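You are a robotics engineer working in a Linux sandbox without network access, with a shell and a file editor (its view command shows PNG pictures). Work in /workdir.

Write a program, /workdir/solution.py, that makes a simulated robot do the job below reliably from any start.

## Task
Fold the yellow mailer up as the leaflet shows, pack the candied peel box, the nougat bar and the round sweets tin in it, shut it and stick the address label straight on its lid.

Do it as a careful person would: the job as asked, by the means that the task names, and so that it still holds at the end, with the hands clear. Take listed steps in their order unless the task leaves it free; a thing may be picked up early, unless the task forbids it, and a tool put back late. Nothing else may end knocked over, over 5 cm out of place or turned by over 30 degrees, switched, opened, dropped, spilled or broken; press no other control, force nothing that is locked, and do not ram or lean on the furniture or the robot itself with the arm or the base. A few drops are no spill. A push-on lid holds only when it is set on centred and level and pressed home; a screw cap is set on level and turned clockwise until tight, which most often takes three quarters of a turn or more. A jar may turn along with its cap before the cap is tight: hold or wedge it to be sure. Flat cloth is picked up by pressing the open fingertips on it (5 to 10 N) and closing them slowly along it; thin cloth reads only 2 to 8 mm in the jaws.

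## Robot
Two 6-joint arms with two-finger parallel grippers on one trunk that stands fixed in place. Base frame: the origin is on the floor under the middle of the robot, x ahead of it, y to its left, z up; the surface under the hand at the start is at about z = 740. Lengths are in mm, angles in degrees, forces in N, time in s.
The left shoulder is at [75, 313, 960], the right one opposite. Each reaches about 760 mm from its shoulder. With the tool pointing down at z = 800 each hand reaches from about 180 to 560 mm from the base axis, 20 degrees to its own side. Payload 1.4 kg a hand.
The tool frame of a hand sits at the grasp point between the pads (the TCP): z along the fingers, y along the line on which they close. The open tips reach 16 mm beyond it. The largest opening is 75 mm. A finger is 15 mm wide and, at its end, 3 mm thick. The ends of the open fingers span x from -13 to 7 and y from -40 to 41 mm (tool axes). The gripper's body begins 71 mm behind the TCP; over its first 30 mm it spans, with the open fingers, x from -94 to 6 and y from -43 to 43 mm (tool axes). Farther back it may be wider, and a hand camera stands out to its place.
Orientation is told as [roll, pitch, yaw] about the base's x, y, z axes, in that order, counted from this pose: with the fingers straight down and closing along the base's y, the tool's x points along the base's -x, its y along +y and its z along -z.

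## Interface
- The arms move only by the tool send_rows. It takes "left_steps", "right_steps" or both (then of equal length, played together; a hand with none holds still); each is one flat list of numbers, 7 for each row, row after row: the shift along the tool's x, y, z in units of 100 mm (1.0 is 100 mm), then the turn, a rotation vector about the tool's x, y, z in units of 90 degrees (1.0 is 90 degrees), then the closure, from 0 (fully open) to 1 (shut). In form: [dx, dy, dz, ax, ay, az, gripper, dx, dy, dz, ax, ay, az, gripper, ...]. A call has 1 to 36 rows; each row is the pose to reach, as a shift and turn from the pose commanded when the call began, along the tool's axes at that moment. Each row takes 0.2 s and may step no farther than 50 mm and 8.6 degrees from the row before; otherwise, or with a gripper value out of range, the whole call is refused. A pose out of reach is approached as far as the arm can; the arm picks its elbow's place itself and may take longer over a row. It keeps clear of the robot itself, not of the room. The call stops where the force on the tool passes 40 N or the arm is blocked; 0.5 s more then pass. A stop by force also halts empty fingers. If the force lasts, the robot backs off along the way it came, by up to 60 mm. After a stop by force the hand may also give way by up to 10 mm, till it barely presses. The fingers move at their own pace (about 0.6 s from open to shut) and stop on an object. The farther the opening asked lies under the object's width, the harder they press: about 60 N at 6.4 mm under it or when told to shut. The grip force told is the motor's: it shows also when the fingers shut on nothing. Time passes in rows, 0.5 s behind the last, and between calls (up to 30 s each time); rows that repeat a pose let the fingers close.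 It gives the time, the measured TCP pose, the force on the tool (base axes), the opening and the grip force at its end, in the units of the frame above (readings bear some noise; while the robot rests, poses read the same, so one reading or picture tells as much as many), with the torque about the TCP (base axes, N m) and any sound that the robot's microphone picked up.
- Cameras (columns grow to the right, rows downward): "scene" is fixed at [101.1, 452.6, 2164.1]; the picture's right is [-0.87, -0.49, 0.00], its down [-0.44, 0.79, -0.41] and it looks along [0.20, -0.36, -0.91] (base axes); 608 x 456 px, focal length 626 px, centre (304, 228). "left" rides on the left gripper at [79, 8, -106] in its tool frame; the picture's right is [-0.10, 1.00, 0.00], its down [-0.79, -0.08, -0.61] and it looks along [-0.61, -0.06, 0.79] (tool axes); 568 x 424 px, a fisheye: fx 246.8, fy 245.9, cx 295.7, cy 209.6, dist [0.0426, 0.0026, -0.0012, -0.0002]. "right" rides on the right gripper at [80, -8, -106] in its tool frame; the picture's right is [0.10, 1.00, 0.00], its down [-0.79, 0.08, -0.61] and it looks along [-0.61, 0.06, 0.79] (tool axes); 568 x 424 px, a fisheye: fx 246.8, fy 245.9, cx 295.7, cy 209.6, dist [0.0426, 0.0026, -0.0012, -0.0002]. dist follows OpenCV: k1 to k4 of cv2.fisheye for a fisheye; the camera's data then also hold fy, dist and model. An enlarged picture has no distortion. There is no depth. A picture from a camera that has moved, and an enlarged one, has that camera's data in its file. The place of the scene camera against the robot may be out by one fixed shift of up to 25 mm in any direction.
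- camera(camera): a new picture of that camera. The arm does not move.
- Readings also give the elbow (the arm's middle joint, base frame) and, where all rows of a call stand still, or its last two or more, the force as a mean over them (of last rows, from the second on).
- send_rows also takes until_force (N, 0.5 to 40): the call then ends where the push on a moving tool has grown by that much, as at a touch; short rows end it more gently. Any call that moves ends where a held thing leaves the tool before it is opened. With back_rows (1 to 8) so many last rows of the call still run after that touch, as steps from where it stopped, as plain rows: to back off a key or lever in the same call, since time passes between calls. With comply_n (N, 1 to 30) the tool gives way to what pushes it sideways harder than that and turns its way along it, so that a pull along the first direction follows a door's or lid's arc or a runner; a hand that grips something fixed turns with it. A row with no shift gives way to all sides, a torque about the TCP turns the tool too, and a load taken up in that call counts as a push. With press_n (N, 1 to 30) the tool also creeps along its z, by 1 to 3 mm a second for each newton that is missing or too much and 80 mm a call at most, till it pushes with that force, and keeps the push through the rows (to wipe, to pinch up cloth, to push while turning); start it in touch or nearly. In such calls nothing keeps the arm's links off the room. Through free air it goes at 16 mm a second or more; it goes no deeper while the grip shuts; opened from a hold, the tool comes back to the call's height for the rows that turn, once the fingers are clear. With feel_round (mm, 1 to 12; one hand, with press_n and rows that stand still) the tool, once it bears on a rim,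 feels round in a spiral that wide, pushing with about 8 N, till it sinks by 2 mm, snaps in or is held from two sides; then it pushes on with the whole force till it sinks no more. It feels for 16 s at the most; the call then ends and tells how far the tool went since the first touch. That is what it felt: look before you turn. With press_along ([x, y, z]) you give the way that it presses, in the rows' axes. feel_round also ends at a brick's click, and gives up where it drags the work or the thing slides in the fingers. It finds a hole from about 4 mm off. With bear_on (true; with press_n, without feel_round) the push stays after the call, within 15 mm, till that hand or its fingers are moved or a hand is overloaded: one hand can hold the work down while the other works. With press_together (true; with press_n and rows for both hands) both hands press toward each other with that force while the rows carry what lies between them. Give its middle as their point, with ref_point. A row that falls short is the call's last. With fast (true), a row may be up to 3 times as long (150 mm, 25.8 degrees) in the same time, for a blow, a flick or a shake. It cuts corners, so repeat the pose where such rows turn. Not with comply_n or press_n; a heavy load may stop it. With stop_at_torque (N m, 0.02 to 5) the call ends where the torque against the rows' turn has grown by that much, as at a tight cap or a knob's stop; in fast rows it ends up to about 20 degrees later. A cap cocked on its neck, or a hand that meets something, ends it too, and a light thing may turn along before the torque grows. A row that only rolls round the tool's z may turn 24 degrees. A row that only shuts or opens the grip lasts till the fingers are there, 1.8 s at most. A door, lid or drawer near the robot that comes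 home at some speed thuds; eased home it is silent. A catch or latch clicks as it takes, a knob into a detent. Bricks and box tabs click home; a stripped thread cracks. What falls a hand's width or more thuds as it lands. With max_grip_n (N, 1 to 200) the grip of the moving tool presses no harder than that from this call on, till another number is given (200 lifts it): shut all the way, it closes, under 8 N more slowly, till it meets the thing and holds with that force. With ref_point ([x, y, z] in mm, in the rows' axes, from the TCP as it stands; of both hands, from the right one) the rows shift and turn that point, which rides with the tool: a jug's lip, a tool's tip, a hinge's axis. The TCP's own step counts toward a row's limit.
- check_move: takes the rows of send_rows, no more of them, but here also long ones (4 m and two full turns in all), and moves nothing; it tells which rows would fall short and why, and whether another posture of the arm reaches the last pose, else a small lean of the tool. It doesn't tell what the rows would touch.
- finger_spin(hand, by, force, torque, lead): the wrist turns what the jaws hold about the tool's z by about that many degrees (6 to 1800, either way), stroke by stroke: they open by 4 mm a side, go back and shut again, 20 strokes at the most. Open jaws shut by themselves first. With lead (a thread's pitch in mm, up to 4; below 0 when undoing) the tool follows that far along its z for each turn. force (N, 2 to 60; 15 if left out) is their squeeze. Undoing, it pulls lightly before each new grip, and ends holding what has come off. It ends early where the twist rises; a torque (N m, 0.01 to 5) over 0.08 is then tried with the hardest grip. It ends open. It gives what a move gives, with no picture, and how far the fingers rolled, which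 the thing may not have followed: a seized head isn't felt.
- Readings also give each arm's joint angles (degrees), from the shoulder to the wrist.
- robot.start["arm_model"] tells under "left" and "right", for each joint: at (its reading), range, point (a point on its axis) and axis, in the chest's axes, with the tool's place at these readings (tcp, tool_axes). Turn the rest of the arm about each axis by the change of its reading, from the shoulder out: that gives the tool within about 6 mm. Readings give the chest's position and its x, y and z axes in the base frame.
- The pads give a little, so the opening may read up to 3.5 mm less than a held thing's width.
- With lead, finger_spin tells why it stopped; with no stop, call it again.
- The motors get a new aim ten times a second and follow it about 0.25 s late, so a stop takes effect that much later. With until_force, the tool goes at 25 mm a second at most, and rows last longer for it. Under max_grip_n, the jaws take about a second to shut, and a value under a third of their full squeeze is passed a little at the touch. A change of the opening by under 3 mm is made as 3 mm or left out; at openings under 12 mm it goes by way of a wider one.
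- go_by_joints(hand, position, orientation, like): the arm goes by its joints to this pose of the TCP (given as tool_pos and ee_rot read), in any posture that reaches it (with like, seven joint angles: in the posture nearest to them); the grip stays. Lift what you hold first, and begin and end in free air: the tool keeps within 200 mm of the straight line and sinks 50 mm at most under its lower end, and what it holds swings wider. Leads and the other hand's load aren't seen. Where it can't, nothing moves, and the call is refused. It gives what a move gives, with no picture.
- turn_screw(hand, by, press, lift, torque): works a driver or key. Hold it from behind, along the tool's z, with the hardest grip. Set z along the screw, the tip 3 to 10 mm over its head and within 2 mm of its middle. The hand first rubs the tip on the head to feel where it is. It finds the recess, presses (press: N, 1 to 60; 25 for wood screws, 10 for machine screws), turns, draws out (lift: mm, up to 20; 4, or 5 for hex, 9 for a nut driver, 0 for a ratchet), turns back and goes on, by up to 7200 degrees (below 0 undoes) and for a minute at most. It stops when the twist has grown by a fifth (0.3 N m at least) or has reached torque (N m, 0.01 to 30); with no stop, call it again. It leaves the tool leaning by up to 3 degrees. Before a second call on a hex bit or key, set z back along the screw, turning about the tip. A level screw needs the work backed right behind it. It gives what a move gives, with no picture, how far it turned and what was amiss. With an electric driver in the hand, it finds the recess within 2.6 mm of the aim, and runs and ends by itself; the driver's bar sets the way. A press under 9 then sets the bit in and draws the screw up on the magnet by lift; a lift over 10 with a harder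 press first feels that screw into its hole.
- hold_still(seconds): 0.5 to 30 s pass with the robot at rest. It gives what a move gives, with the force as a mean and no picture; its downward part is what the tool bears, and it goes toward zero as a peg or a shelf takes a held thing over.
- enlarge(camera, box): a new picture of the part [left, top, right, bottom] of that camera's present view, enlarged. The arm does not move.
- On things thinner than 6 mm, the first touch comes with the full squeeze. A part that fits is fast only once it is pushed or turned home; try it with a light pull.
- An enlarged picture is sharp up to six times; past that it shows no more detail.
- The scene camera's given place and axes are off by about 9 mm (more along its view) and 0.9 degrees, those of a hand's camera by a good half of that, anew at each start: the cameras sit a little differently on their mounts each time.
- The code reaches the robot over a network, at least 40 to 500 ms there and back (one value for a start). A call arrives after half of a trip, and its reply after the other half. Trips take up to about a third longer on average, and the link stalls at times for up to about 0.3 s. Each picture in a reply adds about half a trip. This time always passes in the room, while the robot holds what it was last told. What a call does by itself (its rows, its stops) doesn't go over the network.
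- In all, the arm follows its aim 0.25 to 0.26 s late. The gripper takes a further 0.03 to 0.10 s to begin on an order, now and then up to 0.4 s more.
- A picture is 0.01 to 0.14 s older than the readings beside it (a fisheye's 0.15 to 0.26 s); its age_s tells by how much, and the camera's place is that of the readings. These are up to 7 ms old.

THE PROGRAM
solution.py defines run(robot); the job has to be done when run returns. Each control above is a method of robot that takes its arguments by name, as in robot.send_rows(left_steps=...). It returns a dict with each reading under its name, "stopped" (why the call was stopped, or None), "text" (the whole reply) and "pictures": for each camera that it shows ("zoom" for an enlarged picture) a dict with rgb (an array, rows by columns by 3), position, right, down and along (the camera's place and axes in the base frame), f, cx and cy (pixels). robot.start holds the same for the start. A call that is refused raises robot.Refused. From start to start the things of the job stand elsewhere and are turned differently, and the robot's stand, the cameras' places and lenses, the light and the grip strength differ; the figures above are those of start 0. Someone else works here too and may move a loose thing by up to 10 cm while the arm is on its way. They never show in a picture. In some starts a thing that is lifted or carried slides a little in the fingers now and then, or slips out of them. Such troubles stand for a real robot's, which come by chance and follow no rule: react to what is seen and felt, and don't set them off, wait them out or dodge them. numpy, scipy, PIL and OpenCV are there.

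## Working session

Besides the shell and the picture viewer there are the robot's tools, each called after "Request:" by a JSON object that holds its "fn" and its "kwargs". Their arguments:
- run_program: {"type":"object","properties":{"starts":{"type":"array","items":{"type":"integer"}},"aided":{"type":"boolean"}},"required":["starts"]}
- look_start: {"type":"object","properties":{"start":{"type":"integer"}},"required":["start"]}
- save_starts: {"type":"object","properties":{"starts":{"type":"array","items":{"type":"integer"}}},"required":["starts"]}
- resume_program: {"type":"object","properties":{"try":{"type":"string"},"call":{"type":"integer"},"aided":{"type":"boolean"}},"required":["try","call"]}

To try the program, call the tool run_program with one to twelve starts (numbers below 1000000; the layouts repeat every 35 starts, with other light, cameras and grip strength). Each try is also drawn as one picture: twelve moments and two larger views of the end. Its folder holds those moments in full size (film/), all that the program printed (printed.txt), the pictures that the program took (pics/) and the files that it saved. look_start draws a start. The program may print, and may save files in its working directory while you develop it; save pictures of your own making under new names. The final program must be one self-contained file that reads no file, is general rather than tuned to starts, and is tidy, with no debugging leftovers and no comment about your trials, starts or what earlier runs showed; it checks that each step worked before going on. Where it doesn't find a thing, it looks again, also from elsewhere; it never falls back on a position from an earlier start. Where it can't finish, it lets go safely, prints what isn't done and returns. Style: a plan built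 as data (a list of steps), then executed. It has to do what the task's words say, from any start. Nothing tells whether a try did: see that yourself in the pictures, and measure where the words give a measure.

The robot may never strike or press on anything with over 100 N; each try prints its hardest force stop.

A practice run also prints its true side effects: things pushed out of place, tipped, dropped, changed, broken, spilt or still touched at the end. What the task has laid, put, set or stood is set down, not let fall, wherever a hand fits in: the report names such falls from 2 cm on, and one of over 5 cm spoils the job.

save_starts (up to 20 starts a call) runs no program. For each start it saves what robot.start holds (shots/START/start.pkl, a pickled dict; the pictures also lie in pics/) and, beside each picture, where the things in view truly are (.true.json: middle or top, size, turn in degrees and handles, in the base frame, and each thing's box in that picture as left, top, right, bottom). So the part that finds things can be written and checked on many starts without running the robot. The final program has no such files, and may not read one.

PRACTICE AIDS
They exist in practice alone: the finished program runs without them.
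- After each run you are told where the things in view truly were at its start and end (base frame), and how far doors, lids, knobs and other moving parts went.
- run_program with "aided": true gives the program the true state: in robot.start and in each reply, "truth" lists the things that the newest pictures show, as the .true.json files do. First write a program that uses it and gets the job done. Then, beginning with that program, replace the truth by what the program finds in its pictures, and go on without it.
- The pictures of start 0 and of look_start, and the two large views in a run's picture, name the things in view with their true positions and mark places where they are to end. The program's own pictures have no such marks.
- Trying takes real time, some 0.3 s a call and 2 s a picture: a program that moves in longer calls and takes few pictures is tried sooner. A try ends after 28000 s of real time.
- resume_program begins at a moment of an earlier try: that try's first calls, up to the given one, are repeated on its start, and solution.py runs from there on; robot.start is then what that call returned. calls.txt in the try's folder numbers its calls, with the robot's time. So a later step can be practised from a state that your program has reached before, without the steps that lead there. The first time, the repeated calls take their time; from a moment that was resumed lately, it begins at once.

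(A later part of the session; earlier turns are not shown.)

```bash
cd /workdir; cat dev/lid.py; cat dev/mailer.py
```

```text
from fold import *

LID_HINGE = np.array([54, 74.35])      # v and z of the lid's crease
LID = 102.6                            # from there to the tuck's crease
LID_PRINT = rectangle(-70.5, 70.5, 132.3, 224.3)


def radial(angle, along, off=0.):
    """A step in v and z: along a panel that leans by this angle toward the robot, and off its outer face."""
    c, s = polar(angle, 1)
    return np.array([off * c - along * s, along * c + off * s])


def lid_grip_pose(side, back=0.):
    """The jaws on the upright lid, reaching in over a flat wing."""
    return hand_pose([side * 60, 54, 140], [0, 0, 1], side * 66) @ rigid(p=[0, 0, -back])


def hold_lid(rig, side):
    rig.arm[HAND[side]].point = TIP
    fly(rig, side, lid_grip_pose(side, 85), 50, 40, 3)
    rig.reach(80, 2, **{HAND[side]: rig.box @ lid_grip_pose(side)})
    go(rig, side, [Way(lid_grip_pose(side), gap=0)], 30, 5, max_grip_n=35)


def let_go_lid(rig, side):
    go(rig, side, [Way(lid_grip_pose(side), gap=30)], 30, 2)
    go(rig, side, [lid_grip_pose(side, 100)], 100)


def squeeze_flap(rig, side, at, gap, seconds):
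    """With one finger behind the lid and the other on a flap, shut the jaws so far that the flap keeps a square fold."""
    arm = rig.arm[HAND[side]]
    go(rig, side, [Way(at(g), gap=g) for g in np.linspace(40, gap, 4)], 25, 2, max_grip_n=30); note(rig, 'squeezed')
    rig.wait(seconds); note(rig, 'dwelt', [arm.hand])


def wing_hand(side, u, v, y):
    """The jaws across the upright lid, reaching in from the side; `y` tells which point between them goes to u and v."""
    return aim([side * u, v, 132], side, 55, 4, 82, [0, side * y, 16])


def fold_wing(rig, side, gap=20, seconds=6):
    arm, wide = rig.arm[HAND[side]], 58
    at = lambda a, off=0.: wing_hand(side, *(np.add([76.6, 54], polar(-a, 41)) + polar(90 - a, 4.5 + off)), -wide / 2 - 1.2)
    arm.point = np.array([0, -side * (wide / 2 + 1.2), 16])
    fly(rig, side, moved(at(0, 14), side * 40), wide, 10, 4, 20)
    rig.reach(90, 2.5, **{arm.hand: rig.box @ at(0, 14)})
    bend(rig, side, at, (0, 0, -side), (0, 30, 60, 90, 125), (0, -2.3, 0))
    squeeze_flap(rig, side, lambda g: wing_hand(side, np.interp(g, [20, 40], [42, 48]), 56.5, g / 2), gap, seconds)
    go(rig, side, [Way(wing_hand(side, u, 60, g / 2), gap=g) for u, g in ((48, 44), (80, 48), (125, 48), (185, 48))], 80); note(rig, 'wing off', [arm.hand])
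    rig.mailer.state['rW' if side > 0 else 'lW'] = 85


def tuck_hand(side, v, z, y, lean=0.):
    """The jaws across the lid, reaching down on it; `y` tells which point between them goes to v and z."""
    return hand_pose([-side * 10, v, z], [side, 0, 0], side * 40, lean, [0, -side * y, 16])


def fold_tuck(rig, side, gap=26, seconds=6):
    arm, ridge = rig.arm[HAND[side]], LID_HINGE + [0, LID]
    wide = 60
    at = lambda a, off=0.: tuck_hand(side, *ridge + radial(a, np.interp(a, [50, 100], [52, 46]), 4 + off), -wide / 2 - 1.2, np.interp(a, [0, 60], [-3, 0]))
    arm.point = np.array([0, side * (wide / 2 + 1.2), 16])
    fly(rig, side, at(0, 14), wide, 5, 2.5, 100)
    bend(rig, side, at, (1, 0, 0), (0, 25, 50, 75, 100, 125), (0, -3.5, 0))
    squeeze_flap(rig, side, lambda g: tuck_hand(side, 56.5, ridge[1] - np.interp(g, [26, 40], [38, 30]), g / 2), gap, seconds)
    go(rig, side, [Way(tuck_hand(side, 60, z, g / 2), gap=g) for z, g in ((147, 44), (180, 50), (222, 50))], 80)
    leave(rig, side, 0, 150); note(rig, 'tuck off', [arm.hand])
    rig.mailer.state['tuck'] = 78


def front_grip_pose(side, back=0.):
    return hand_pose([side * (18 + back / 3), -54, 36 + back], [side, 0, 0], side * 25, -min(back / 3, 12))


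def hold_front(rig, side):
    """Grip the front wall and hold the box down by it."""
    rig.arm[HAND[side]].point = TIP
    fly(rig, side, front_grip_pose(side, 50), 24, 5, 1.5, 60, [moved(front_grip_pose(side, 50), side * 140, -15, 30)])
    go(rig, side, [front_grip_pose(side, 30), front_grip_pose(side)], 70, 1)
    go(rig, side, [Way(front_grip_pose(side), gap=0)], 30, 5, max_grip_n=30)
    go(rig, side, [Way(front_grip_pose(side), -8 * UP)], 30)


def let_go_front(rig, side):
    go(rig, side, [front_grip_pose(side)], 30)
    go(rig, side, [Way(front_grip_pose(side), gap=24)], 30, 2)
    go(rig, side, [front_grip_pose(side, 30), front_grip_pose(side, 55), moved(front_grip_pose(side, 60), side * 130, -15, 10)], 100)


def wall_top_pose(side, z):
    return aim([side * 85, -5, z], side, 38)


def hold_wall_top(rig, side):
    """Hold the box down with the shut fingertips on a side wall, outside of all that the lid sweeps."""
    rig.arm[HAND[side]].point = TIP
    fly(rig, side, wall_top_pose(side, 90), 0, 15, 1, 50)
    go(rig, side, [wall_top_pose(side, 77), Way(wall_top_pose(side, 77), -20 * UP)], 30)


def lid_way(side, lid, tuck=None, along=70, off=0., gap=OPEN, lean=0., push=0.):
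    """One fingertip on the lid at this angle; the other, if an angle is given for the tuck, holds the tuck in."""
    rear = LID_HINGE + radial(lid, along, 1.35 + off)
    if tuck:
        span = rear - (LID_HINGE + radial(lid, LID) + radial(lid + tuck, 36, 1.35))
        gap, lean = np.linalg.norm(span), -np.degrees(np.arctan2(span[1], span[0]))
    return Way(hand_pose([-side * 5, *rear], [side, 0, 0], side * 30, lean, [6, -side * gap / 2, 16]), (0, *radial(lid, -1.5 * bool(tuck), -push)), gap)


def tip_lid(rig, side, top=62):
    """Bend the lid forward with the shut fingers, so that it stays about half open."""
    arm = rig.arm[HAND[side]]
    arm.point = np.array([6, 0, 16.])
    at = lambda a, off=3., along=84: lid_way(side, a, None, along, off, 0, np.interp(a, [0, 30], [0, -8])).pose
    fly(rig, side, at(0, 16, 120), 0, 0, 3, 110)
    rig.reach(90, 2.5, **{arm.hand: rig.box @ at(0, 16)})
    bend(rig, side, at, (1, 0, 0), (0, 20, 42, top), (0, -2, 0))
    rig.wait(2); note(rig, 'tipped')
    go(rig, side, [at(45), at(32), raised(at(30), 30)], 80); note(rig, 'off')


def shut_lid(rig, side):
    arm = rig.arm[HAND[side]]
    arm.point = np.array([6, 0, 16.])
    way = lambda *a, **k: lid_way(side, *a, **k)
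    travel(rig, side, [raised(way(36, off=6).pose, 45)], OPEN)
    rig.reach(80, 2, **{arm.hand: rig.box @ way(36, off=6).pose}); note(rig, 'astride')
    go(rig, side, [way(37, gap=60, lean=-5), way(38, 105), way(39, 122)], 30, 3); note(rig, 'pinched')
    for a in (47, 55, 63):
        go(rig, side, [way(a, 121, push=(a - 40) / 16)], 40, 2); note(rig, f'lid {a}')
    go(rig, side, [way(65, gap=66, lean=-8, push=2.2)], 50, 1); note(rig, 'opened')
    for a in (75, 83, 90):
        go(rig, side, [way(a, push=3, lean=-3)], 40, 2); note(rig, f'lid {a}')
    go(rig, side, [way(90, lean=-3), raised(way(90).pose, 70)], 50)


def presser_pose(side, u, v, z):
    return hand_pose([u, v, z], [side, 0, 0], side * 22, 0)


def press_lid_home(rig, side, force):
    at = lambda z: presser_pose(side, 0, -39, 75.7 + z)
    rig.arm[HAND[side]].point = TIP
    fly(rig, side, at(42), 0, 30, 1.5, 60)
    go(rig, side, [at(22), Way(at(0), -2 * UP), Way(at(0), -force * UP)], 30, 4)
    rig.wait(12); note(rig, 'pressed', [HAND[side]])
    go(rig, side, [Way(at(0), -2 * UP), at(10), at(45)], 40)


def printed_lid(view, state):
    """The mailer's state with the lid's angle and the place at which the frame printed on the lid lies best on the picture."""
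    size = int(1.6 * view.f[0] / (view.pose[2, 3] - TABLE)) * 2 + 3
    lines = cv2.morphologyEx(view.yellow, cv2.MORPH_BLACKHAT, np.ones((size, size)))
    points = np.pad(edge_samples(LID_PRINT, 6.)[0], ((0, 0), (0, 1)))
    shifts = np.array([(x, y, 0) for x in np.arange(-4, 4.1, 0.8) for y in np.arange(-4, 4.1, 0.8)])
    fits = []
    for lid in range(30, 93, 2):
        for yaw in state['yaw'] + np.arange(-2, 2.1, 0.8):
            at = apply(Mailer.frames({**state, 'B': 90.5, 'lid': lid, 'yaw': yaw})['lid'], points)
            scores = view.sample(lines, view.project(at + shifts[:, None])).mean(1)
            fits.append((scores.max(), lid, yaw, *shifts[scores.argmax(), :2]))
    score, lid, yaw, x, y = max(fits)
    log('lid', round(score, 2), lid, x.round(1), y.round(1), (yaw - state['yaw']).round(1))
    return {**state, 'lid': lid, 'yaw': yaw, 'x': state['x'] + x, 'y': state['y'] + y} if score > 0.2 else state


def see_lid(rig, angle, span):
    see(rig, lid=(angle, span))
    rig.mailer.state = printed_lid(rig.zoom(np.vstack(rig.mailer.corners(rig.mailer.state)), 6), rig.mailer.state)
    rig.box = rig.mailer.pose
    return rig.mailer.state['lid']
from ctl import *


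def rectangle(u0, u1, v0, v1):
    return np.array([(u0, v0), (u1, v0), (u1, v1), (u0, v1)], float)


def panel_table():
    """Each panel's parent, a point on its crease, the crease's axis and its outline, all as the blank lies flat."""
    ear = np.array([(84.9, 56.5), (130.5, 56.5), (134.4, 60.5), (134.4, 108.5), (109.5, 122.8), (84.9, 124.5)])
    wing = np.array([(76.6, 129), (88, 130.5), (99, 135), (110, 142), (125, 156), (140, 173), (140, 201.5), (76.6, 223.5)])
    tuck = np.array([(-71.8, 229.6), (71.8, 229.6), (71.8, 274), (69, 286), (61, 293.5), (49, 296), (-49, 296), (-61, 293.5), (-69, 286), (-71.8, 274)])
    table = {'base': (None, (0, 54), (-1, 0, 0), rectangle(-88.3, 88.3, -54, 54)),
             'F': ('base', (0, -54), (-1, 0, 0), np.array([(-84.9, -126.3), (-11, -126.3), (0, -115.5), (11, -126.3), (84.9, -126.3), (84.9, -54), (-84.9, -54)])),
             'B': ('base', (0, 54), (1, 0, 0), rectangle(-84.9, 84.9, 54, 127)),
             'lid': ('B', (0, 127), (1, 0, 0), rectangle(-76.6, 76.6, 127, 229.6)),
             'tuck': ('lid', (0, 229.6), (1, 0, 0), tuck)}
    for s, n in ((1, 'r'), (-1, 'l')):
        for name, parent, u, outline in [('fe', 'F', 84.9, ear * [1, -1]), ('be', 'B', 84.9, ear), ('W', 'lid', 76.6, wing),
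                                         ('O', 'base', 88.3, rectangle(88.3, 161.3, -54.8, 54.8)),
                                         ('T', n + 'O', 161.3, rectangle(161.3, 168.2, -51, 51)),
                                         ('I', n + 'T', 168.2, np.array([(168.2, -51), (238, -48), (238, 48), (168.2, 51)]))]:
            table[n + name] = (parent, (s * u, 0), (0, -s, 0), outline * [s, 1])
    return table


PANELS = panel_table()


def panel_frames(angles):
    """For each panel, the motion that takes it from the flat blank to its folded place."""
    frames = {None: np.eye(4)}
    for name, (parent, point, axis, _) in PANELS.items():
        R = cv2.Rodrigues(np.radians(angles.get(name, 0.)) * np.array(axis, float))[0]
        point = np.array([*point, CARD / 2])
        frames[name] = frames[parent] @ rigid(R, point - R @ point)
    return frames


def rim_samples():
    out = {}
    for name, (_, _, _, outline) in PANELS.items():
        if cv2.contourArea(outline.astype(np.float32), True) < 0:
            outline = outline[::-1]
        p, n, _ = edge_samples(outline, 5., 6.5) if name[1:] != 'T' else (np.zeros((0, 2)),) * 3
        keep = ~((np.abs(p[:, 0]) > 237) & (np.abs(np.abs(p[:, 1]) - 28) < 13))
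        out[name] = np.c_[p, np.zeros(len(p))][keep], np.c_[-n[:, 1], n[:, 0], np.zeros(len(p))][keep]
    return out


RIMS = rim_samples()


class Mailer:
    """Where the mailer stands and how far each crease is folded: x, y, yaw and an angle for each panel."""

    def __init__(self, pose):
        self.state = {}
        self.pose = pose

    @property
    def pose(self):
        return flat_pose(self.state['x'], self.state['y'], self.state['yaw'])

    @pose.setter
    def pose(self, T):
        self.state.update(x=T[0, 3], y=T[1, 3], yaw=untwist(T)[5])

    @staticmethod
    def frames(state):
        pose = flat_pose(state['x'], state['y'], state['yaw'])
        return {name: pose @ T for name, T in panel_frames(state).items() if name}

    def faces(self, state, eye):
        """Each panel's frame, on that face of the card which is turned toward the eye."""
        return {name: T @ rigid(p=[0, 0, 0.3 + (CARD - 0.6) * (T[:3, 2] @ (eye - T[:3, 3]) > 0)]) for name, T in self.frames(state).items()}

    def corners(self, state, eye=(0, 0, 2000)):
        return [apply(T, np.c_[PANELS[name][3], np.zeros(len(PANELS[name][3]))]) for name, T in self.faces(state, eye).items()]

    def silhouette(self, view, state, scale=1.):
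        corners = self.corners(state, view.pose[:3, 3])
        px = np.round(((view.project(np.vstack(corners)) + 0.5) * scale - 0.5) * 16).astype(np.int32)
        mask = np.zeros((np.array(view.bright.shape) * scale).astype(int), np.uint8)
        for outline in np.split(px, np.cumsum([len(c) for c in corners])[:-1]):
            cv2.fillPoly(mask, [outline], 1, shift=4)
        return mask

    def rim(self, state, eye):
        frames = self.faces(state, eye)
        return (np.vstack([apply(frames[name], p) for name, (p, _) in RIMS.items()]),
                np.vstack([d @ frames[name][:3, :3].T for name, (_, d) in RIMS.items()]))

    def search(self, view, votes, spans, rounds=2):
        """Try each free value in turn over its span, for the silhouette that covers the yellow best."""
        small = cv2.resize(votes, None, fx=0.5, fy=0.5, interpolation=cv2.INTER_AREA)
        start = dict(self.state)
        for k in range(rounds):
            for name, span in spans.items():
                values = self.state.get(name, 0.) + np.linspace(-span, span, 13) / (1 + 2 * k)
                scores = [np.sum(small[:m.shape[0], :m.shape[1]] * m) - 6 * ((x - start.get(name, 0.)) / span) ** 2 for x in values
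                          for m in [self.silhouette(view, {**self.state, name: x}, 0.5)]]
                self.state[name] = values[np.argmax(scores)]

    def refine(self, view, votes, spans, reaches=(8, 4, 2)):
        """Lay the silhouette's rim on the yellow's edges; tells how many of its points in sight were met, and of how many."""
        names, start, eye = list(spans), dict(self.state), view.pose[:3, 3]
        usual, spread = np.array([start.get(n, 0.) for n in names]), np.array([spans[n] for n in names], float)
        for reach in reaches:
            X, D = self.rim(self.state, eye)
            px = view.project(X)
            along = view.project(X + D) - px
            n = np.c_[along[:, 1], -along[:, 0]] / (np.linalg.norm(along, axis=1, keepdims=True) + 1e-9)
            mask = self.silhouette(view, self.state).astype(np.float32)
            cover = view.sample(mask, px[:, None] + np.array([-7, -3, 3, 7])[None, :, None] * n[:, None])
            side = cover[:, :2].mean(1) - cover[:, 2:].mean(1)
            n *= np.sign(side)[:, None]
            ts = np.arange(-reach - 3, reach + 3.01, 0.5)
            line = px[:, None] + ts[None, :, None] * n[:, None]
            y, known = view.sample(view.yellow, line), view.sample(votes, line) != 0
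            drop = y[:, 4:-8] - y[:, 8:-4]
            k = np.argmax(drop, 1).clip(1, drop.shape[1] - 2)
            a, b, c = (drop[np.arange(len(k)), k + i] for i in (-1, 0, 1))
            edge = px + (ts[k + 6] + 0.5 * np.clip((a - c) / (2 * np.minimum(a - 2 * b + c, -1e-6)), -1, 1))[:, None] * n
            sight = (np.abs(side) > 0.9) & known[:, 0] & known[:, -1]
            ok = sight & (b > 0.12) & (b >= np.maximum(a, c))

            def errors(x):
                at = view.project(self.rim({**start, **dict(zip(names, usual + spread * x))}, eye)[0][ok])
                return np.r_[np.sum((at - edge[ok]) * n[ok], 1), x * 0.7]
            now = (np.array([self.state.get(n, 0.) for n in names]) - usual) / spread
            fit = least_squares(errors, now, loss='cauchy', f_scale=reach / 3, max_nfev=5, diff_step=None)
            self.state.update(zip(names, usual + spread * fit.x))
        return int(np.sum(np.abs(fit.fun[:ok.sum()]) < 1.2)), int(sight.sum())


def bridge_flutes(view, near):
    """Paint over the card's cut edges where there is card on both sides of them."""
    size = int(2.6 * view.f[0] / np.linalg.norm(near - view.pose[:3, 3])) * 2 + 3
    view.yellow = cv2.morphologyEx(cv2.GaussianBlur(view.yellow, (0, 0), 0.6), cv2.MORPH_CLOSE, cv2.getStructuringElement(cv2.MORPH_ELLIPSE, (size, size)))


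def yellow_votes(view, split):
    """For each pixel: 1 where the card is, -1 where the table is, 0 for what may hide the card (dark, white or grey)."""
    smooth = cv2.GaussianBlur(view.rgb.astype(np.float32), (0, 0), 1.2)
    total = smooth.sum(2) + 30
    warm = (smooth[..., 0] - smooth[..., 2]) / total
    return np.where(view.yellow > split[0], 1, np.where((warm > split[1]) & (view.bright > split[2]), -1, 0)).astype(np.float32)


def colour_split(view, mailer):
    """Limits between the card, the table and the robot, from a picture in which the mailer's place is known."""
    mask = mailer.silhouette(view, mailer.state)
    inside = cv2.erode(mask, np.ones((7, 7))) > 0
    around = (cv2.dilate(mask, np.ones((31, 31))) > 0) & (cv2.dilate(mask, np.ones((9, 9))) == 0)
    r, g, b = np.median(view.rgb[around].astype(float), 0)
    return (np.median(view.yellow[inside]) + np.median(view.yellow[around])) / 2, 0.62 * (r - b) / (r + g + b + 30), 0.35 * r


def locate(rig, reach, spans):
    """Look for the mailer within `reach` of where it was; tells which share of its outline was met."""
    box = rig.mailer
    view = rig.zoom(np.vstack(box.corners(box.state)), 6 + 0.45 * reach)
    bridge_flutes(view, box.pose[:3, 3])
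    votes = yellow_votes(view, rig.split)
    spans = {'x': reach, 'y': reach, 'yaw': 5 + reach / 4.5, **spans}
    box.search(view, votes, spans)
    met, seen = box.refine(view, votes, spans)
    rig.view = view
    return met / max(seen, 60)
```

```bash
cd /workdir; cat dev/ctl.py
```

```text
from vis import *
import re
from harness import note_miss, log
from collections import namedtuple

HANDS = ('left', 'right')
STIFFNESS = np.radians([80, 80, 80, 10, 10, 10.])      # N m a degree
FRICTION = np.array([0.3, 1.0, 0.65, 0.75, 0.6, 0.55])    # degrees by which each joint trails its order


OPEN = 75.
Way = namedtuple('Way', 'pose force gap', defaults=((0, 0, 0), None))     # where to be, how to push there, the jaws' opening


class Trouble(Exception):
    """A step that can't be carried on."""


def gravity(hand, q):
    """Torque (N m) that the arm's own weight puts on each joint."""
    P, A, T = arm_frames(hand, q)
    masses = [(1.4, (P[1] + P[2]) / 2, 1), (1.0, (P[2] + P[3]) / 2, 2), (0.4, (P[3] + P[4]) / 2, 3), (0.35, P[4], 4),
              (0.65, apply(T, [-35, 0, -95]), 5)]
    return np.array([sum(9.81e-3 * m * ((c - P[j])[0] * A[j, 1] - (c - P[j])[1] * A[j, 0]) for m, c, k in masses if k >= j)
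                     for j in range(6)])


def between(A, B, t):
    d = untwist(inv(A) @ B)
    return A @ twist(d * t)


def distance(A, B):
    d = untwist(inv(A) @ B)
    return np.linalg.norm(d[:3]), np.linalg.norm(d[3:])


TIP = np.array([0, 0, 16.])
BULK = np.array([(87, 0, -117, 26), (-44, 0, -166, 55), (-44, 0, -110, 32), *[(x, y, -64, 10) for x in (-90, 0) for y in (-55, 55)]])   # balls round a hand
DECK = np.array([(40, 0, 872), (120, 410, 22)])       # its middle and half its size


def hand_balls(gap):
    """Balls that stand for a hand with this opening, all but its fingertips."""
    edges = [(x, side * (gap + thick) / 2, z, thick / 2) for side in (-1, 1)
             for x, z, thick in ((2, -12, 8), (-31, -12, 8), (-1, -32, 15), (-52, -34, 15), (-5, -52, 25), (-45, -56, 25), (-85, -58, 25))]
    return np.vstack([BULK, edges])


def clearance(T, gap, frame, low, high):
    """How far a hand at this pose keeps from a block with these corners in that frame."""
    balls = hand_balls(gap)
    at = apply(inv(frame) @ T, balls[:, :3])
    return float(np.min(np.linalg.norm(np.maximum(np.maximum(low - at, at - high), 0), axis=1) - balls[:, 3]))


class Arm:
    """One arm: what it reads, where its tool truly is, and what it was last told."""

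    def __init__(self, hand, reply):
        self.hand = hand
        self.offset, self.flex, self.play = np.zeros(6), np.array([0, .1, .1, .8, .8, 0]), 0.25
        self.mount = np.eye(4)
        self.heading = np.zeros(6)
        self.slack, self.q = 0., None
        self.read(reply)
        self.force, self.gap, self.point = np.zeros(3), OPEN, TIP
        self.restart()

    def read(self, reply):
        self.reading = rigid(rpy2R(reply[self.hand + '_ee_rot']), reply[self.hand + '_tool_pos'])
        self.width = reply[self.hand + '_grip_width']
        q = np.delete(reply[self.hand + '_joint angles'], 2)
        fine = arm_joints(self.hand, self.reading)
        q = fine if fine is not None and np.abs(fine - q).max() < 0.3 else q
        if self.q is not None:
            self.slack = float(np.clip(self.slack + (q[0] - self.q[0]) / 0.25, -1, 1))
        self.q = q

    def restart(self):
        """After a call that was cut short, the motors aim at where the arm stands."""
        self.force, self.heading = np.zeros(3), np.zeros(6)
        self.told, self.goal = self.reading.copy(), self.pose
        self.ordered = self.aimed = self.q.copy()

    def error(self, q, slack):
        """True joint angles less the read ones, in free air."""
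        return self.offset + self.flex * gravity(self.hand, q) - np.eye(6)[0] * self.play * slack

    def torque(self, q, force):
        """What each joint has to give (N m) for this push of the tool."""
        P, A, T = arm_frames(self.hand, q)
        return np.sum(np.cross(apply(T, self.point) - P, force) * A, 1) * 1e-3

    @property
    def softness(self):
        """How far the tool gives to a push, in mm a newton."""
        levers = np.array([self.torque(self.q, way) for way in np.eye(3)])
        return np.radians(levers * (1 / STIFFNESS + self.flex)) @ levers.T * 1e3

    @property
    def lag(self):
        return apply(self.goal, self.point) - apply(self.pose, self.point)

    @property
    def pose(self):
        return arm_frames(self.hand, self.q + self.error(self.q, self.slack) - self.flex * self.torque(self.q, self.force))[2]

    @property
    def tip(self):
        return apply(self.pose, TIP)

    def margin(self, T):
        """What is left at a true pose to the nearest joint limit (degrees) or to the robot's deck (mm)."""
        q = arm_joints(self.hand, T)
        if q is None:
            return -99.
        parts = np.vstack([apply(T, BULK[:, :3]), arm_frames(self.hand, q)[0][3]])
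        deck = np.linalg.norm(np.maximum(np.abs(parts - DECK[0]) - DECK[1], 0), axis=1) - np.r_[BULK[:, 3], 45]
        q = q - self.offset
        return float(min(*(np.minimum(q - LIMITS[:, 0], LIMITS[:, 1] - q) - [0, 0, 16, 0, 0, 0]), *deck))

    def orders(self, ways):
        """Poses to tell the motors, so that the tool passes these true poses and pushes with these forces."""
        out, at, heading, slack = [], self.aimed if np.linalg.norm(self.force) > 5 else self.q, self.heading, self.slack
        for T, force, _ in ways:
            true = arm_joints(self.hand, T)
            if true is None:
                raise Trouble(f'the {self.hand} arm is too short for its path')
            q = true - self.error(true, slack)
            if abs(q[0] - at[0]) > 0.3:
                slack = np.sign(q[0] - at[0])
                q = true - self.error(true, slack)
            torque = self.torque(true, force)
            q = q + self.flex * torque
            moved = np.abs(q - at) > 0.12
            heading = np.where(moved, np.sign(q - at), heading)
            at = np.where(moved, q, at)
            order = np.clip(q + heading * FRICTION + torque / STIFFNESS, LIMITS[:, 0] + 4, LIMITS[:, 1] - 4)
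            out.append(arm_frames(self.hand, order)[2])
        self.heading, self.aimed, self.ordered = heading, q, order
        return out


class Rig:
    """Both arms and the cameras."""

    def __init__(self, robot):
        self.robot, self.reply = robot, robot.start
        self.arm = {h: Arm(h, robot.start) for h in HANDS}
        self.scene = View(robot.start['pictures']['scene'])
        self.clicks = 0

    def take(self, reply):
        self.reply = reply
        self.clicks += sum(line.count('click') for line in reply['text'].splitlines() if line.startswith('heard'))
        for arm in self.arm.values():
            arm.read(reply)

    def wait(self, seconds):
        self.take(self.robot.hold_still(seconds=seconds))

    def move(self, speed=150., settle=0, options=None, again=3, **paths):
        """Take the tools through waypoints (one, or a list): each a true pose, or a Way."""
        dense = {}
        for h, path in paths.items():
            arm = self.arm[h]
            ways = [Way(arm.goal, arm.force, arm.gap)]
            for way in path if isinstance(path, list) else [path]:
                way = way if isinstance(way, Way) else Way(way)
                ways.append(way._replace(force=np.array(way.force, float), gap=ways[-1].gap if way.gap is None else way.gap))
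            if ways[1].gap > arm.width > arm.gap:
                ways[0] = ways[0]._replace(gap=arm.width)
            costs = [max(d / speed, a / min(speed / 3, 32), np.linalg.norm(p.force - q.force) / 20, abs(p.gap - q.gap) / 100) / 0.2
                     for p, q in zip(ways, ways[1:]) for d, a in [distance(p.pose, q.pose)]]
            dense[h] = (ways, np.r_[0, np.cumsum(np.maximum(costs, 1e-6))])
        count = max(int(np.ceil(marks[-1] - 1e-3)) for _, marks in dense.values()) or 1
        rows = {}
        for h, (ways, marks) in dense.items():
            rows[h] = []
            for t in np.interp(np.linspace(0, marks[-1], count + 1)[1:], marks, np.arange(len(ways))):
                k = min(int(t), len(ways) - 2)
                p, q, t = ways[k], ways[k + 1], t - k
                gap = p.gap + t * (q.gap - p.gap)
                rows[h].append(Way(between(p.pose, q.pose, t), p.force + t * (q.force - p.force), q.gap if gap < 12 else gap))
        rest = self.play(rows, settle, options or {})
        if rest and again > 0:
            blocked = 'passed its limit' in self.why
            self.move(min(speed, 100) / 2 if blocked else speed, settle, options, again - (3 if blocked else 1), **rest)
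        elif rest:
            raise Trouble('a hand met something in its way')

    def play(self, rows, settle, options):
        """Send the rows; where a stop on force cuts them short, tell which are left."""
        told = {h: self.arm[h].orders(ways) for h, ways in rows.items()}
        last, steps = {h: self.arm[h].told for h in rows}, []
        for k in range(len(next(iter(rows.values())))):
            n = max(int(max(d / 48, a / 8.3)) + 1 for d, a in (distance(last[h], told[h][k]) for h in rows))
            steps += [{h: (between(last[h], told[h][k], (i + 1) / n), rows[h][k].gap, k) for h in rows} for i in range(n)]
            last = {h: told[h][k] for h in rows}
        steps += [steps[-1]] * settle
        for h, ways in rows.items():
            self.arm[h].goal, self.arm[h].force, self.arm[h].gap = ways[-1]
        for first in range(0, len(steps), 36):
            part = steps[first:first + 36]
            self.take(self.robot.send_rows(**options, **{
                h + '_steps': [float(x) for step in part for x in (*untwist(inv(self.arm[h].told) @ step[h][0]) / [100, 100, 100, 90, 90, 90],
                                                                   np.clip(1 - step[h][1] / OPEN, 0, 1))] for h in rows}))
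            for h in rows:
                self.arm[h].told = part[-1][h][0]
            short = [h for h in HANDS if self.reply['stopped'] or f'{h} hand out of reach' in self.reply['text']]
            holding = {h: Way(a.goal, a.force) for h, a in self.arm.items() if h in short and h not in rows and a.force.any()}
            for h in short:
                self.arm[h].restart()
            why = self.reply['stopped'] or ''
            row = re.search(r'row (\d+).*(passed its limit|left the tool)', why)
            if holding:
                self.move(30, again=0, **holding)
            self.why = why
            if short:
                return row and {h: rows[h][part[max(int(row[1]) - 2, 0)][h][2]:] for h in rows}

    def trim(self, hand, gain=1.):
        """In free air and at rest: learn what the motors were truly told from where the arm has got to."""
        arm = self.arm[hand]
        arm.told = arm_frames(hand, arm.ordered + gain * (arm.q - arm.aimed))[2]

    def reach(self, speed=150., within=1.5, options=None, **paths):
        """Move through free air, and correct till the fingertips are there."""
        self.move(speed, 2, options, **paths)
        paths = {h: self.arm[h].goal for h in paths}
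        for _ in range(3):
            misses = {h: np.linalg.norm(self.arm[h].tip - apply(T, TIP)) for h, T in paths.items()}
            note_miss(self, misses)
            if max(misses.values()) > max(within, 25):
                raise Trouble('a hand met something in its way')
            for h in paths:
                self.trim(h)
            paths = {h: T for h, T in paths.items() if misses[h] > within or distance(self.arm[h].pose, T)[1] > max(within, 1.5)}
            if not paths:
                return
            self.move(speed, 1, **paths)

    def route(self, hand, *poses):
        """Poses on the way through these ones, with the joints turning evenly between them."""
        joints = [arm_joints(hand, T) for T in (self.arm[hand].goal, *poses)]
        if any(q is None for q in joints):
            raise Trouble(f'the {hand} arm is too short for its path')
        return [arm_frames(hand, a + (b - a) * t)[2] for a, b in zip(joints, joints[1:]) for t in np.linspace(0, 1, 9)[1:]]

    def look(self, camera, box=None):
        """A new picture, with the camera where it truly is."""
        if box is None:
            view = View(self.robot.camera(camera=camera)['pictures'][camera])
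        else:
            view = View(self.robot.enlarge(camera=camera, box=[int(x) for x in box])['pictures']['zoom'])
        if camera == 'scene':
            view.pose = self.scene.pose.copy()
        else:
            arm = self.arm[camera]
            view.pose = arm.pose @ arm.told_mount @ arm.mount
        return view

    def zoom(self, points, margin=10):
        """The scene camera's picture of the part where these points lie."""
        px = self.scene.project(points)
        height, width = self.scene.rgb.shape[:2]
        low, high = np.clip(px.min(0) - margin, 0, [width - 40, height - 40]), np.clip(px.max(0) + margin, 40, [width, height])
        return self.look('scene', [*low, *high])


def tool_pose(tip, along, straight):
    """Tool pose with the fingertips' middle at `tip`, the fingers `along`, and their straight edge (the camera's side) toward `straight`."""
    z = np.asarray(along, float) / np.linalg.norm(along)
    x = np.asarray(straight, float) - z * (np.asarray(straight, float) @ z)
    x /= np.linalg.norm(x)
    return rigid(np.array([x, np.cross(z, x), z]).T, np.asarray(tip, float) - 16 * z)


def park_pose(hand):
    return tool_pose([230, -470 * SIDE[hand], 960], [0, 0, -1], [-1, 0, 0])


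def survey_poses(arm, blank):
    """Poses from which a hand's camera sees the flat blank, with the joints well spread."""
    s, poses = SIDE[arm.hand], []
    out = blank[:3, 3] - [60, -300 * s, TABLE]
    out /= np.linalg.norm(out)
    across = np.cross([0, 0, s], out)
    for ahead, aside, height, lean, tilt, spin in [(-70, -60, 150, 0, 0, -40), (-110, 10, 90, 35, -20, -10), (-20, -70, 80, 25, 30, 50),
                                                   (20, 0, 110, 10, 0, 0), (40, 60, 90, 40, 15, 30), (-40, 80, 100, 15, -25, -45),
                                                   (-60, 20, 70, 50, 20, -20), (-30, -30, 130, 0, -10, 80)]:
        R = rot(out, -s * tilt) @ rot(np.cross(out, [0, 0, 1]), lean) @ rot([0, 0, s], spin)
        T = tool_pose(blank[:3, 3] + ahead * out + aside * across + [0, 0, height], R @ [0, 0, -1], R @ -out)
        if arm.margin(T) > 8:
            poses.append(T)
    return poses


def calibrate(rig, blank, sights, tips):
    """Fit both arms' errors, the hand cameras' mounts and the blank's pose to what the cameras saw."""
    loads = [gravity(h, q) for h, q, _, _ in sights]
    usual = np.r_[np.zeros(6), [.1, .1, .8, .8], .25, np.zeros(6)]
    spread = np.r_[np.full(6, 2.), [.08, .15, .6, .6], .1, [4, 4, 10, .7, .7, .7]]

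    def unpack(x):
        for h, part in zip(HANDS, x[3:].reshape(2, -1)):
            arm, p = rig.arm[h], usual + spread * part
            arm.offset, arm.flex, arm.play, arm.mount = p[:6], np.r_[0, p[6:10], 0], p[10], twist(p[11:])
        return blank @ twist([x[0] * 20, x[1] * 20, 0, 0, 0, x[2] * 1.5])

    def misfits(x):
        T, out = unpack(x), []
        for (h, q, slack, camera), load in zip(sights, loads):
            arm = rig.arm[h]
            model = arm_frames(h, q + arm.offset + arm.flex * load - np.eye(6)[0] * arm.play * slack)[2]
            out.append(untwist(inv(model) @ T @ camera @ inv(arm.told_mount @ arm.mount)))
        return np.array(out)

    def errors(x):
        out = [np.ravel(misfits(x) / [1.2, 1.2, 1.2, .3, .3, .3]), x]
        for h, view, points, px in tips:
            arm = rig.arm[h]
            out.append(np.ravel(view.project(points, arm.told_mount @ arm.mount) - px) / 1.)
        return np.concatenate(out)

    x = least_squares(errors, np.zeros(3 + 2 * len(usual)), loss='soft_l1', f_scale=2., max_nfev=12).x
    return unpack(x), np.linalg.norm(misfits(x)[:, :3], axis=1)


def survey(rig):
    """Find the flat blank, and use it as a target to calibrate the arms and the cameras; tells whether it lay still and was seen well."""
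    rig.reach(220, 30, **{h: park_pose(h) for h in HANDS})
    view = rig.look('scene')
    blank, score = find_blank(view)
    rig.scene.pose = fit_camera(view, blank, (8, 4, 2))[0]
    view = rig.zoom(apply(blank, BLANK))
    rig.scene.pose, _, met = fit_camera(view, blank, (6, 3, 2))
    sights, tips = [], []
    for h in HANDS:
        arm, closeups = rig.arm[h], []
        for T in survey_poses(arm, blank):
            rig.move(220, 4, **{h: T})
            raw = View(rig.robot.camera(camera=h)['pictures'][h])
            arm.told_mount = inv(arm.reading) @ raw.told
            pose, misfit, seen = fit_camera(raw, blank, (40, 25, 12, 6, 3, 2))
            if seen.sum() > 70 and np.median(np.abs(misfit)) < 0.7:
                sights.append((h, arm.q.copy(), arm.slack, inv(blank) @ pose))
            if len(closeups) < 3:
                closeups.append(View(rig.robot.enlarge(camera=h, box=[206, 130, 386, 260])['pictures']['zoom']))
        close = closeups[0]
        close.pose, close.bright = arm.told_mount, np.max([c.bright for c in closeups], 0)
        found = fingertips(close, np.eye(4), arm.width)
        if found:
            tips.append((h, close, *found))
        rig.trim(h)
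        rig.move(220, **{h: [between(arm.goal, park_pose(h), 0.4) + rigid(np.zeros((3, 3)), [0, 0, 40]) - np.diag([0, 0, 0, 1]), park_pose(h)]})
    view = rig.zoom(apply(blank, BLANK))
    pose, _, still = fit_camera(view, blank, (6, 3, 2))
    shift = np.abs(view.project(apply(blank, BLANK), pose) - view.project(apply(blank, BLANK))).max()
    log('survey', score, met.sum(), still.sum(), shift, len(sights))
    if shift > 3 or still.sum() < 0.7 * met.sum() or min(sum(s[0] == h for s in sights) for h in HANDS) < 3:
        return False
    placed, misfit = calibrate(rig, blank, sights, tips)
    rig.scene.pose = placed @ inv(blank) @ rig.scene.pose
    for arm in rig.arm.values():
        arm.goal = arm.pose
    rig.box = placed
    rig.debug = dict(sights=sights, tips=[(h, a, b) for h, _, a, b in tips], misfit=misfit)
    return True


def hand_pose(tip, straight, u=0., v=0., point=TIP):
    """Tool pose with its `point` at `tip` and its body leaning by these angles toward +u and +v."""
    T = tool_pose(tip, [-np.tan(np.radians(u)), -np.tan(np.radians(v)), -1], straight)
    return T @ rigid(p=TIP - np.asarray(point))


def aim(tip, side, lean, azimuth=0., roll=0., point=TIP):
    """Tool pose with its `point` at `tip`, leaning toward that side (1: +u) and from there by `azimuth` toward +v; its camera is toward
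    the robot, and `roll` turns the camera up."""
    R = rot([0, 0, side], azimuth) @ rot([0, side, 0], lean) @ rot([0, 0, -side], roll)
    return tool_pose(tip, R @ [0, 0, -1], R @ [0, -1, 0]) @ rigid(p=TIP - np.asarray(point))
```

```bash
cd /workdir; ls runs | tail -20; for r in 062_start2 063_start2; do echo $r; cut -c1-230 runs/$r/log.txt | sed -e 's/[lr][fb]e=[0-9.]* //g' -e 's/[lr][IO]=[0-9.]* //g' | head -40; done
```

```text
056_start1
057_start1
058_start1
059_start1
060_start1
061_start1
061_start12
061_start2
061_start3
061_start4
061_start9
062_start2
063_start2
064_start9
065_start1
065_start12
065_start16
065_start3
065_start4
065_start9
062_start2
margin 38.50593374571871
478 first [('right lid wing', 92.6), ('lid', 75.4), ('tuck flap', 101.5), ('back wall', 91.0)] 3.0
482 press 3 0 [('lid', 91.5), ('tuck flap', 89.2), ('front wall', 89.3), ('left lid wing', 90.8), ('right lid wing', 92.6)] 5.0
483 free [('lid', 77.0), ('tuck flap', 100.5), ('front wall', 89.3), ('left lid wing', 90.8), ('right lid wing', 92.6), ('back wall', 91.0)] 2.0
485 press 3 8 [('lid', 91.5), ('tuck flap', 89.6), ('front wall', 89.3), ('left lid wing', 90.8), ('right lid wing', 92.6), ('back wall', 91.0)] 5.0
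486 free [('lid', 78.1), ('tuck flap', 99.8), ('front wall', 89.3), ('left lid wing', 90.8), ('right lid wing', 92.6), ('back wall', 91.0)] 2.0
487 press 10 0 [('lid', 91.5), ('tuck flap', 89.9), ('front wall', 89.3), ('left lid wing', 90.8), ('right lid wing', 92.6), ('back wall', 91.1)] 13.0
488 free [('lid', 78.2), ('tuck flap', 99.7), ('front wall', 89.3), ('left lid wing', 90.8), ('right lid wing', 92.6), ('back wall', 91.0)] 3.0
489 press 10 0 [('lid', 91.5), ('tuck flap', 89.9), ('front wall', 89.3), ('left lid wing', 90.8), ('right lid wing', 92.6), ('back wall', 91.1)] 11.0
490 free [('lid', 78.0), ('tuck flap', 99.8), ('front wall', 89.3), ('left lid wing', 90.8), ('right lid wing', 92.6), ('back wall', 91.0)] 2.0
491 press 10 0 [('lid', 91.5), ('tuck flap', 89.9), ('front wall', 89.3), ('left lid wing', 90.8), ('right lid wing', 92.6), ('back wall', 91.1)] 13.0
492 free [('lid', 78.2), ('tuck flap', 99.7), ('front wall', 89.3), ('left lid wing', 90.8), ('right lid wing', 92.6)] 2.0
493 press 20 0 [('lid', 91.5), ('tuck flap', 90.1), ('front wall', 89.3), ('left lid wing', 90.8), ('right lid wing', 92.6), ('back wall', 91.1)] 24.0
494 free [('lid', 78.1), ('tuck flap', 99.8), ('front wall', 89.3), ('left lid wing', 90.8), ('right lid wing', 92.6), ('back wall', 91.0)] 3.0
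496 press 20 8 [('lid', 91.5), ('tuck flap', 89.7), ('front wall', 89.3), ('left lid wing', 90.8), ('right lid wing', 92.6), ('back wall', 91.1)] 24.0
497 free [('lid', 89.9), ('tuck flap', 89.8), ('front wall', 89.3), ('left lid wing', 90.8), ('right lid wing', 92.6)] 2.0
500 last [('right lid wing', 92.6), ('lid', 89.9), ('back wall', 91.0), ('tuck flap', 89.8)] 2.0
501 later [('right lid wing', 92.6), ('lid', 89.9), ('back wall', 91.0), ('tuck flap', 89.8)] 3.0
063_start2
margin 38.50593374571871
483 press 3 30 [('lid', 91.5), ('tuck flap', 89.2)] 4.0
484 free [('lid', 78.2), ('tuck flap', 99.7)] 2.0
486 press 3 20 [('lid', 91.5), ('tuck flap', 89.6)] 5.0
487 free [('lid', 78.2), ('tuck flap', 99.7)] 2.0
489 press 7 10 [('lid', 91.5), ('tuck flap', 89.6)] 11.0
490 free [('lid', 78.2), ('tuck flap', 99.7)] 1.0
492 press 11 10 [('lid', 91.5), ('tuck flap', 89.6)] 14.0
493 free [('lid', 78.2), ('tuck flap', 99.7)] 3.0
495 press 15 10 [('lid', 91.5), ('tuck flap', 89.6)] 20.0
496 free [('lid', 89.8), ('tuck flap', 89.8)] 2.0
498 press 20 3 [('lid', 91.5), ('tuck flap', 89.1)] 24.0
499 free [('lid', 90.4), ('tuck flap', 89.3)] 2.0
501 press 20 10 [('lid', 91.5), ('tuck flap', 88.9)] 23.0
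502 free [('lid', 90.6), ('tuck flap', 89.1)] 1.0
504 press 28 10 [('lid', 91.5), ('tuck flap', 88.8)] 32.0
505 free [('lid', 90.8), ('tuck flap', 88.9)] 2.0
```

```bash
cd /workdir; sed -n '/== 15/,$p' runs/065_start16/log.txt | sed -e 's/[lr][fb]e=[0-9.]* //g' -e 's/[lr][IO]=[0-9.]* //g' -e 's/box=[^ ]* //' -e 's/[lr]:([^|]*|/|/' | cut -c1-150 | grep -v bend
```

```text
== 15 pack the nougat bar call 379 t=801.5 lT=88 lfe=90
394 squeezed | B=90 lT=88 rT=90 tuck flap=151 
395 dwelt | B=90 lT=88 rT=90 tuck flap=151 
397 tuck off | B=90 lT=88 tuck flap=90 
407 squeezed | lT=88 rT=90 rW=150 tuck flap=90 
408 dwelt | lT=88 rT=90 rW=150 tuck flap=90 
409 wing off | B=90 lT=88 rW=88 tuck flap=90 
428 squeezed | F=90 lT=88 lW=154 rT=90 tuck flap=90 
429 dwelt | F=90 lT=88 lW=154 rT=90 tuck flap=90 
430 wing off | B=90 F=90 rT=90 rW=88 
435 SEE 0.57 x=390 y=15 yaw=-92 lid=-1 tuck=177 lW=96 rW=91 | lT=88 lW=90 lfe=90
== 16 fold the lid's wings and tuck flap in call 435 t=927.8 lT=88 lW=90 lfe=90
450 tipped | F=90 lW=90 lid=57 rT=90 rW=89 tuck flap=90 
451 off | B=91 F=90 lid=31 rT=90 rW=89 tuck flap=90 
454 astride | F=90 lW=90 lid=31 rT=90 rW=89 tuck flap=90 
455 pinched | F=90 lW=90 lid=43 rT=90 rW=88 tuck flap=124 
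456 lid 47 | F=90 lW=90 lid=49 rT=90 rW=88 tuck flap=125 
457 lid 55 | F=90 lW=90 lid=56 rT=90 rW=89 tuck flap=125 
458 lid 63 | F=90 lW=90 lid=64 rT=90 rW=89 tuck flap=124 
459 opened | F=90 lW=90 lid=61 rT=90 rW=89 tuck flap=108 
460 lid 75 | F=90 lW=90 lid=72 rT=90 rW=89 tuck flap=104 
461 lid 83 | F=90 lW=90 lid=81 rT=90 rW=89 tuck flap=98 
462 lid 90 | F=89 lT=88 lid=87 rT=90 rW=89 tuck flap=92 
466 SEE 0.64 x=390 y=14 yaw=-92 lid=161 | lT=88 lW=90 lfe=90
lid 0.63 64 -1.6 1.6 0.4
FAILED 17 tuck the lid in
476 astride | lT=88 lW=90 lid=63 rT=90 rW=89 tuck flap=107 
477 pinched | lT=88 lW=90 lid=63 rT=90 rW=89 tuck flap=107 
478 lid 47 | F=89 lW=90 lid=70 rT=90 rW=89 tuck flap=104 
479 lid 55 | F=89 lT=88 lid=79 rT=90 rW=89 tuck flap=99 
480 lid 63 | F=89 lT=88 lid=86 rT=90 rW=89 tuck flap=93 
481 opened | F=89 lW=90 lid=72 rT=90 rW=89 tuck flap=104 
482 lid 75 | F=89 lW=90 lid=80 rT=90 rW=89 tuck flap=98 
483 lid 83 | F=89 lT=88 lid=86 rT=90 rW=89 tuck flap=93 
484 lid 90 | F=89 lid=92 rT=90 rW=89 tuck flap=90 
488 SEE 0.58 x=390 y=14 yaw=-92 lid=162 | lT=88 lW=90 lfe=90
lid 0.63 76 -0.8 1.6 0.4
== 17 tuck the lid in call 489 t=1031.2 lT=88 lW=90 lfe=90
495 pressed | F=89 lT=88 lW=90 lid=92 rT=90 rW=89 tuck flap=90 
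498 SEE 0.64 x=390 y=14 yaw=-92 lid=166 | lT=88 lW=90 lfe=90
lid 0.7 78 -1.6 1.6 0.4
504 pressed | F=89 lT=88 lW=90 lid=92 rT=90 rW=89 tuck flap=90 
507 SEE 0.59 x=390 y=14 yaw=-92 lid=163 | lT=88 lW=90 lfe=90
lid 0.7 78 -1.6 0.8 0.4
FAILED 18 press the lid home
512 pressed | F=89 lT=88 lW=90 lid=92 rT=90 rW=89 tuck flap=90 
515 SEE 0.51 x=390 y=14 yaw=-92 lid=165 | lT=88 lW=90 lfe=90
lid 0.68 78 -1.6 0.8 0.4
523 pressed | F=89 lT=88 lW=90 lid=92 rT=90 rW=89 tuck flap=90 
526 SEE 0.61 x=390 y=14 yaw=-92 lid=162 | lT=88 lW=90 lfe=90
lid 0.69 78 -1.6 1.6 0.4
FAILED 18 press the lid home
```

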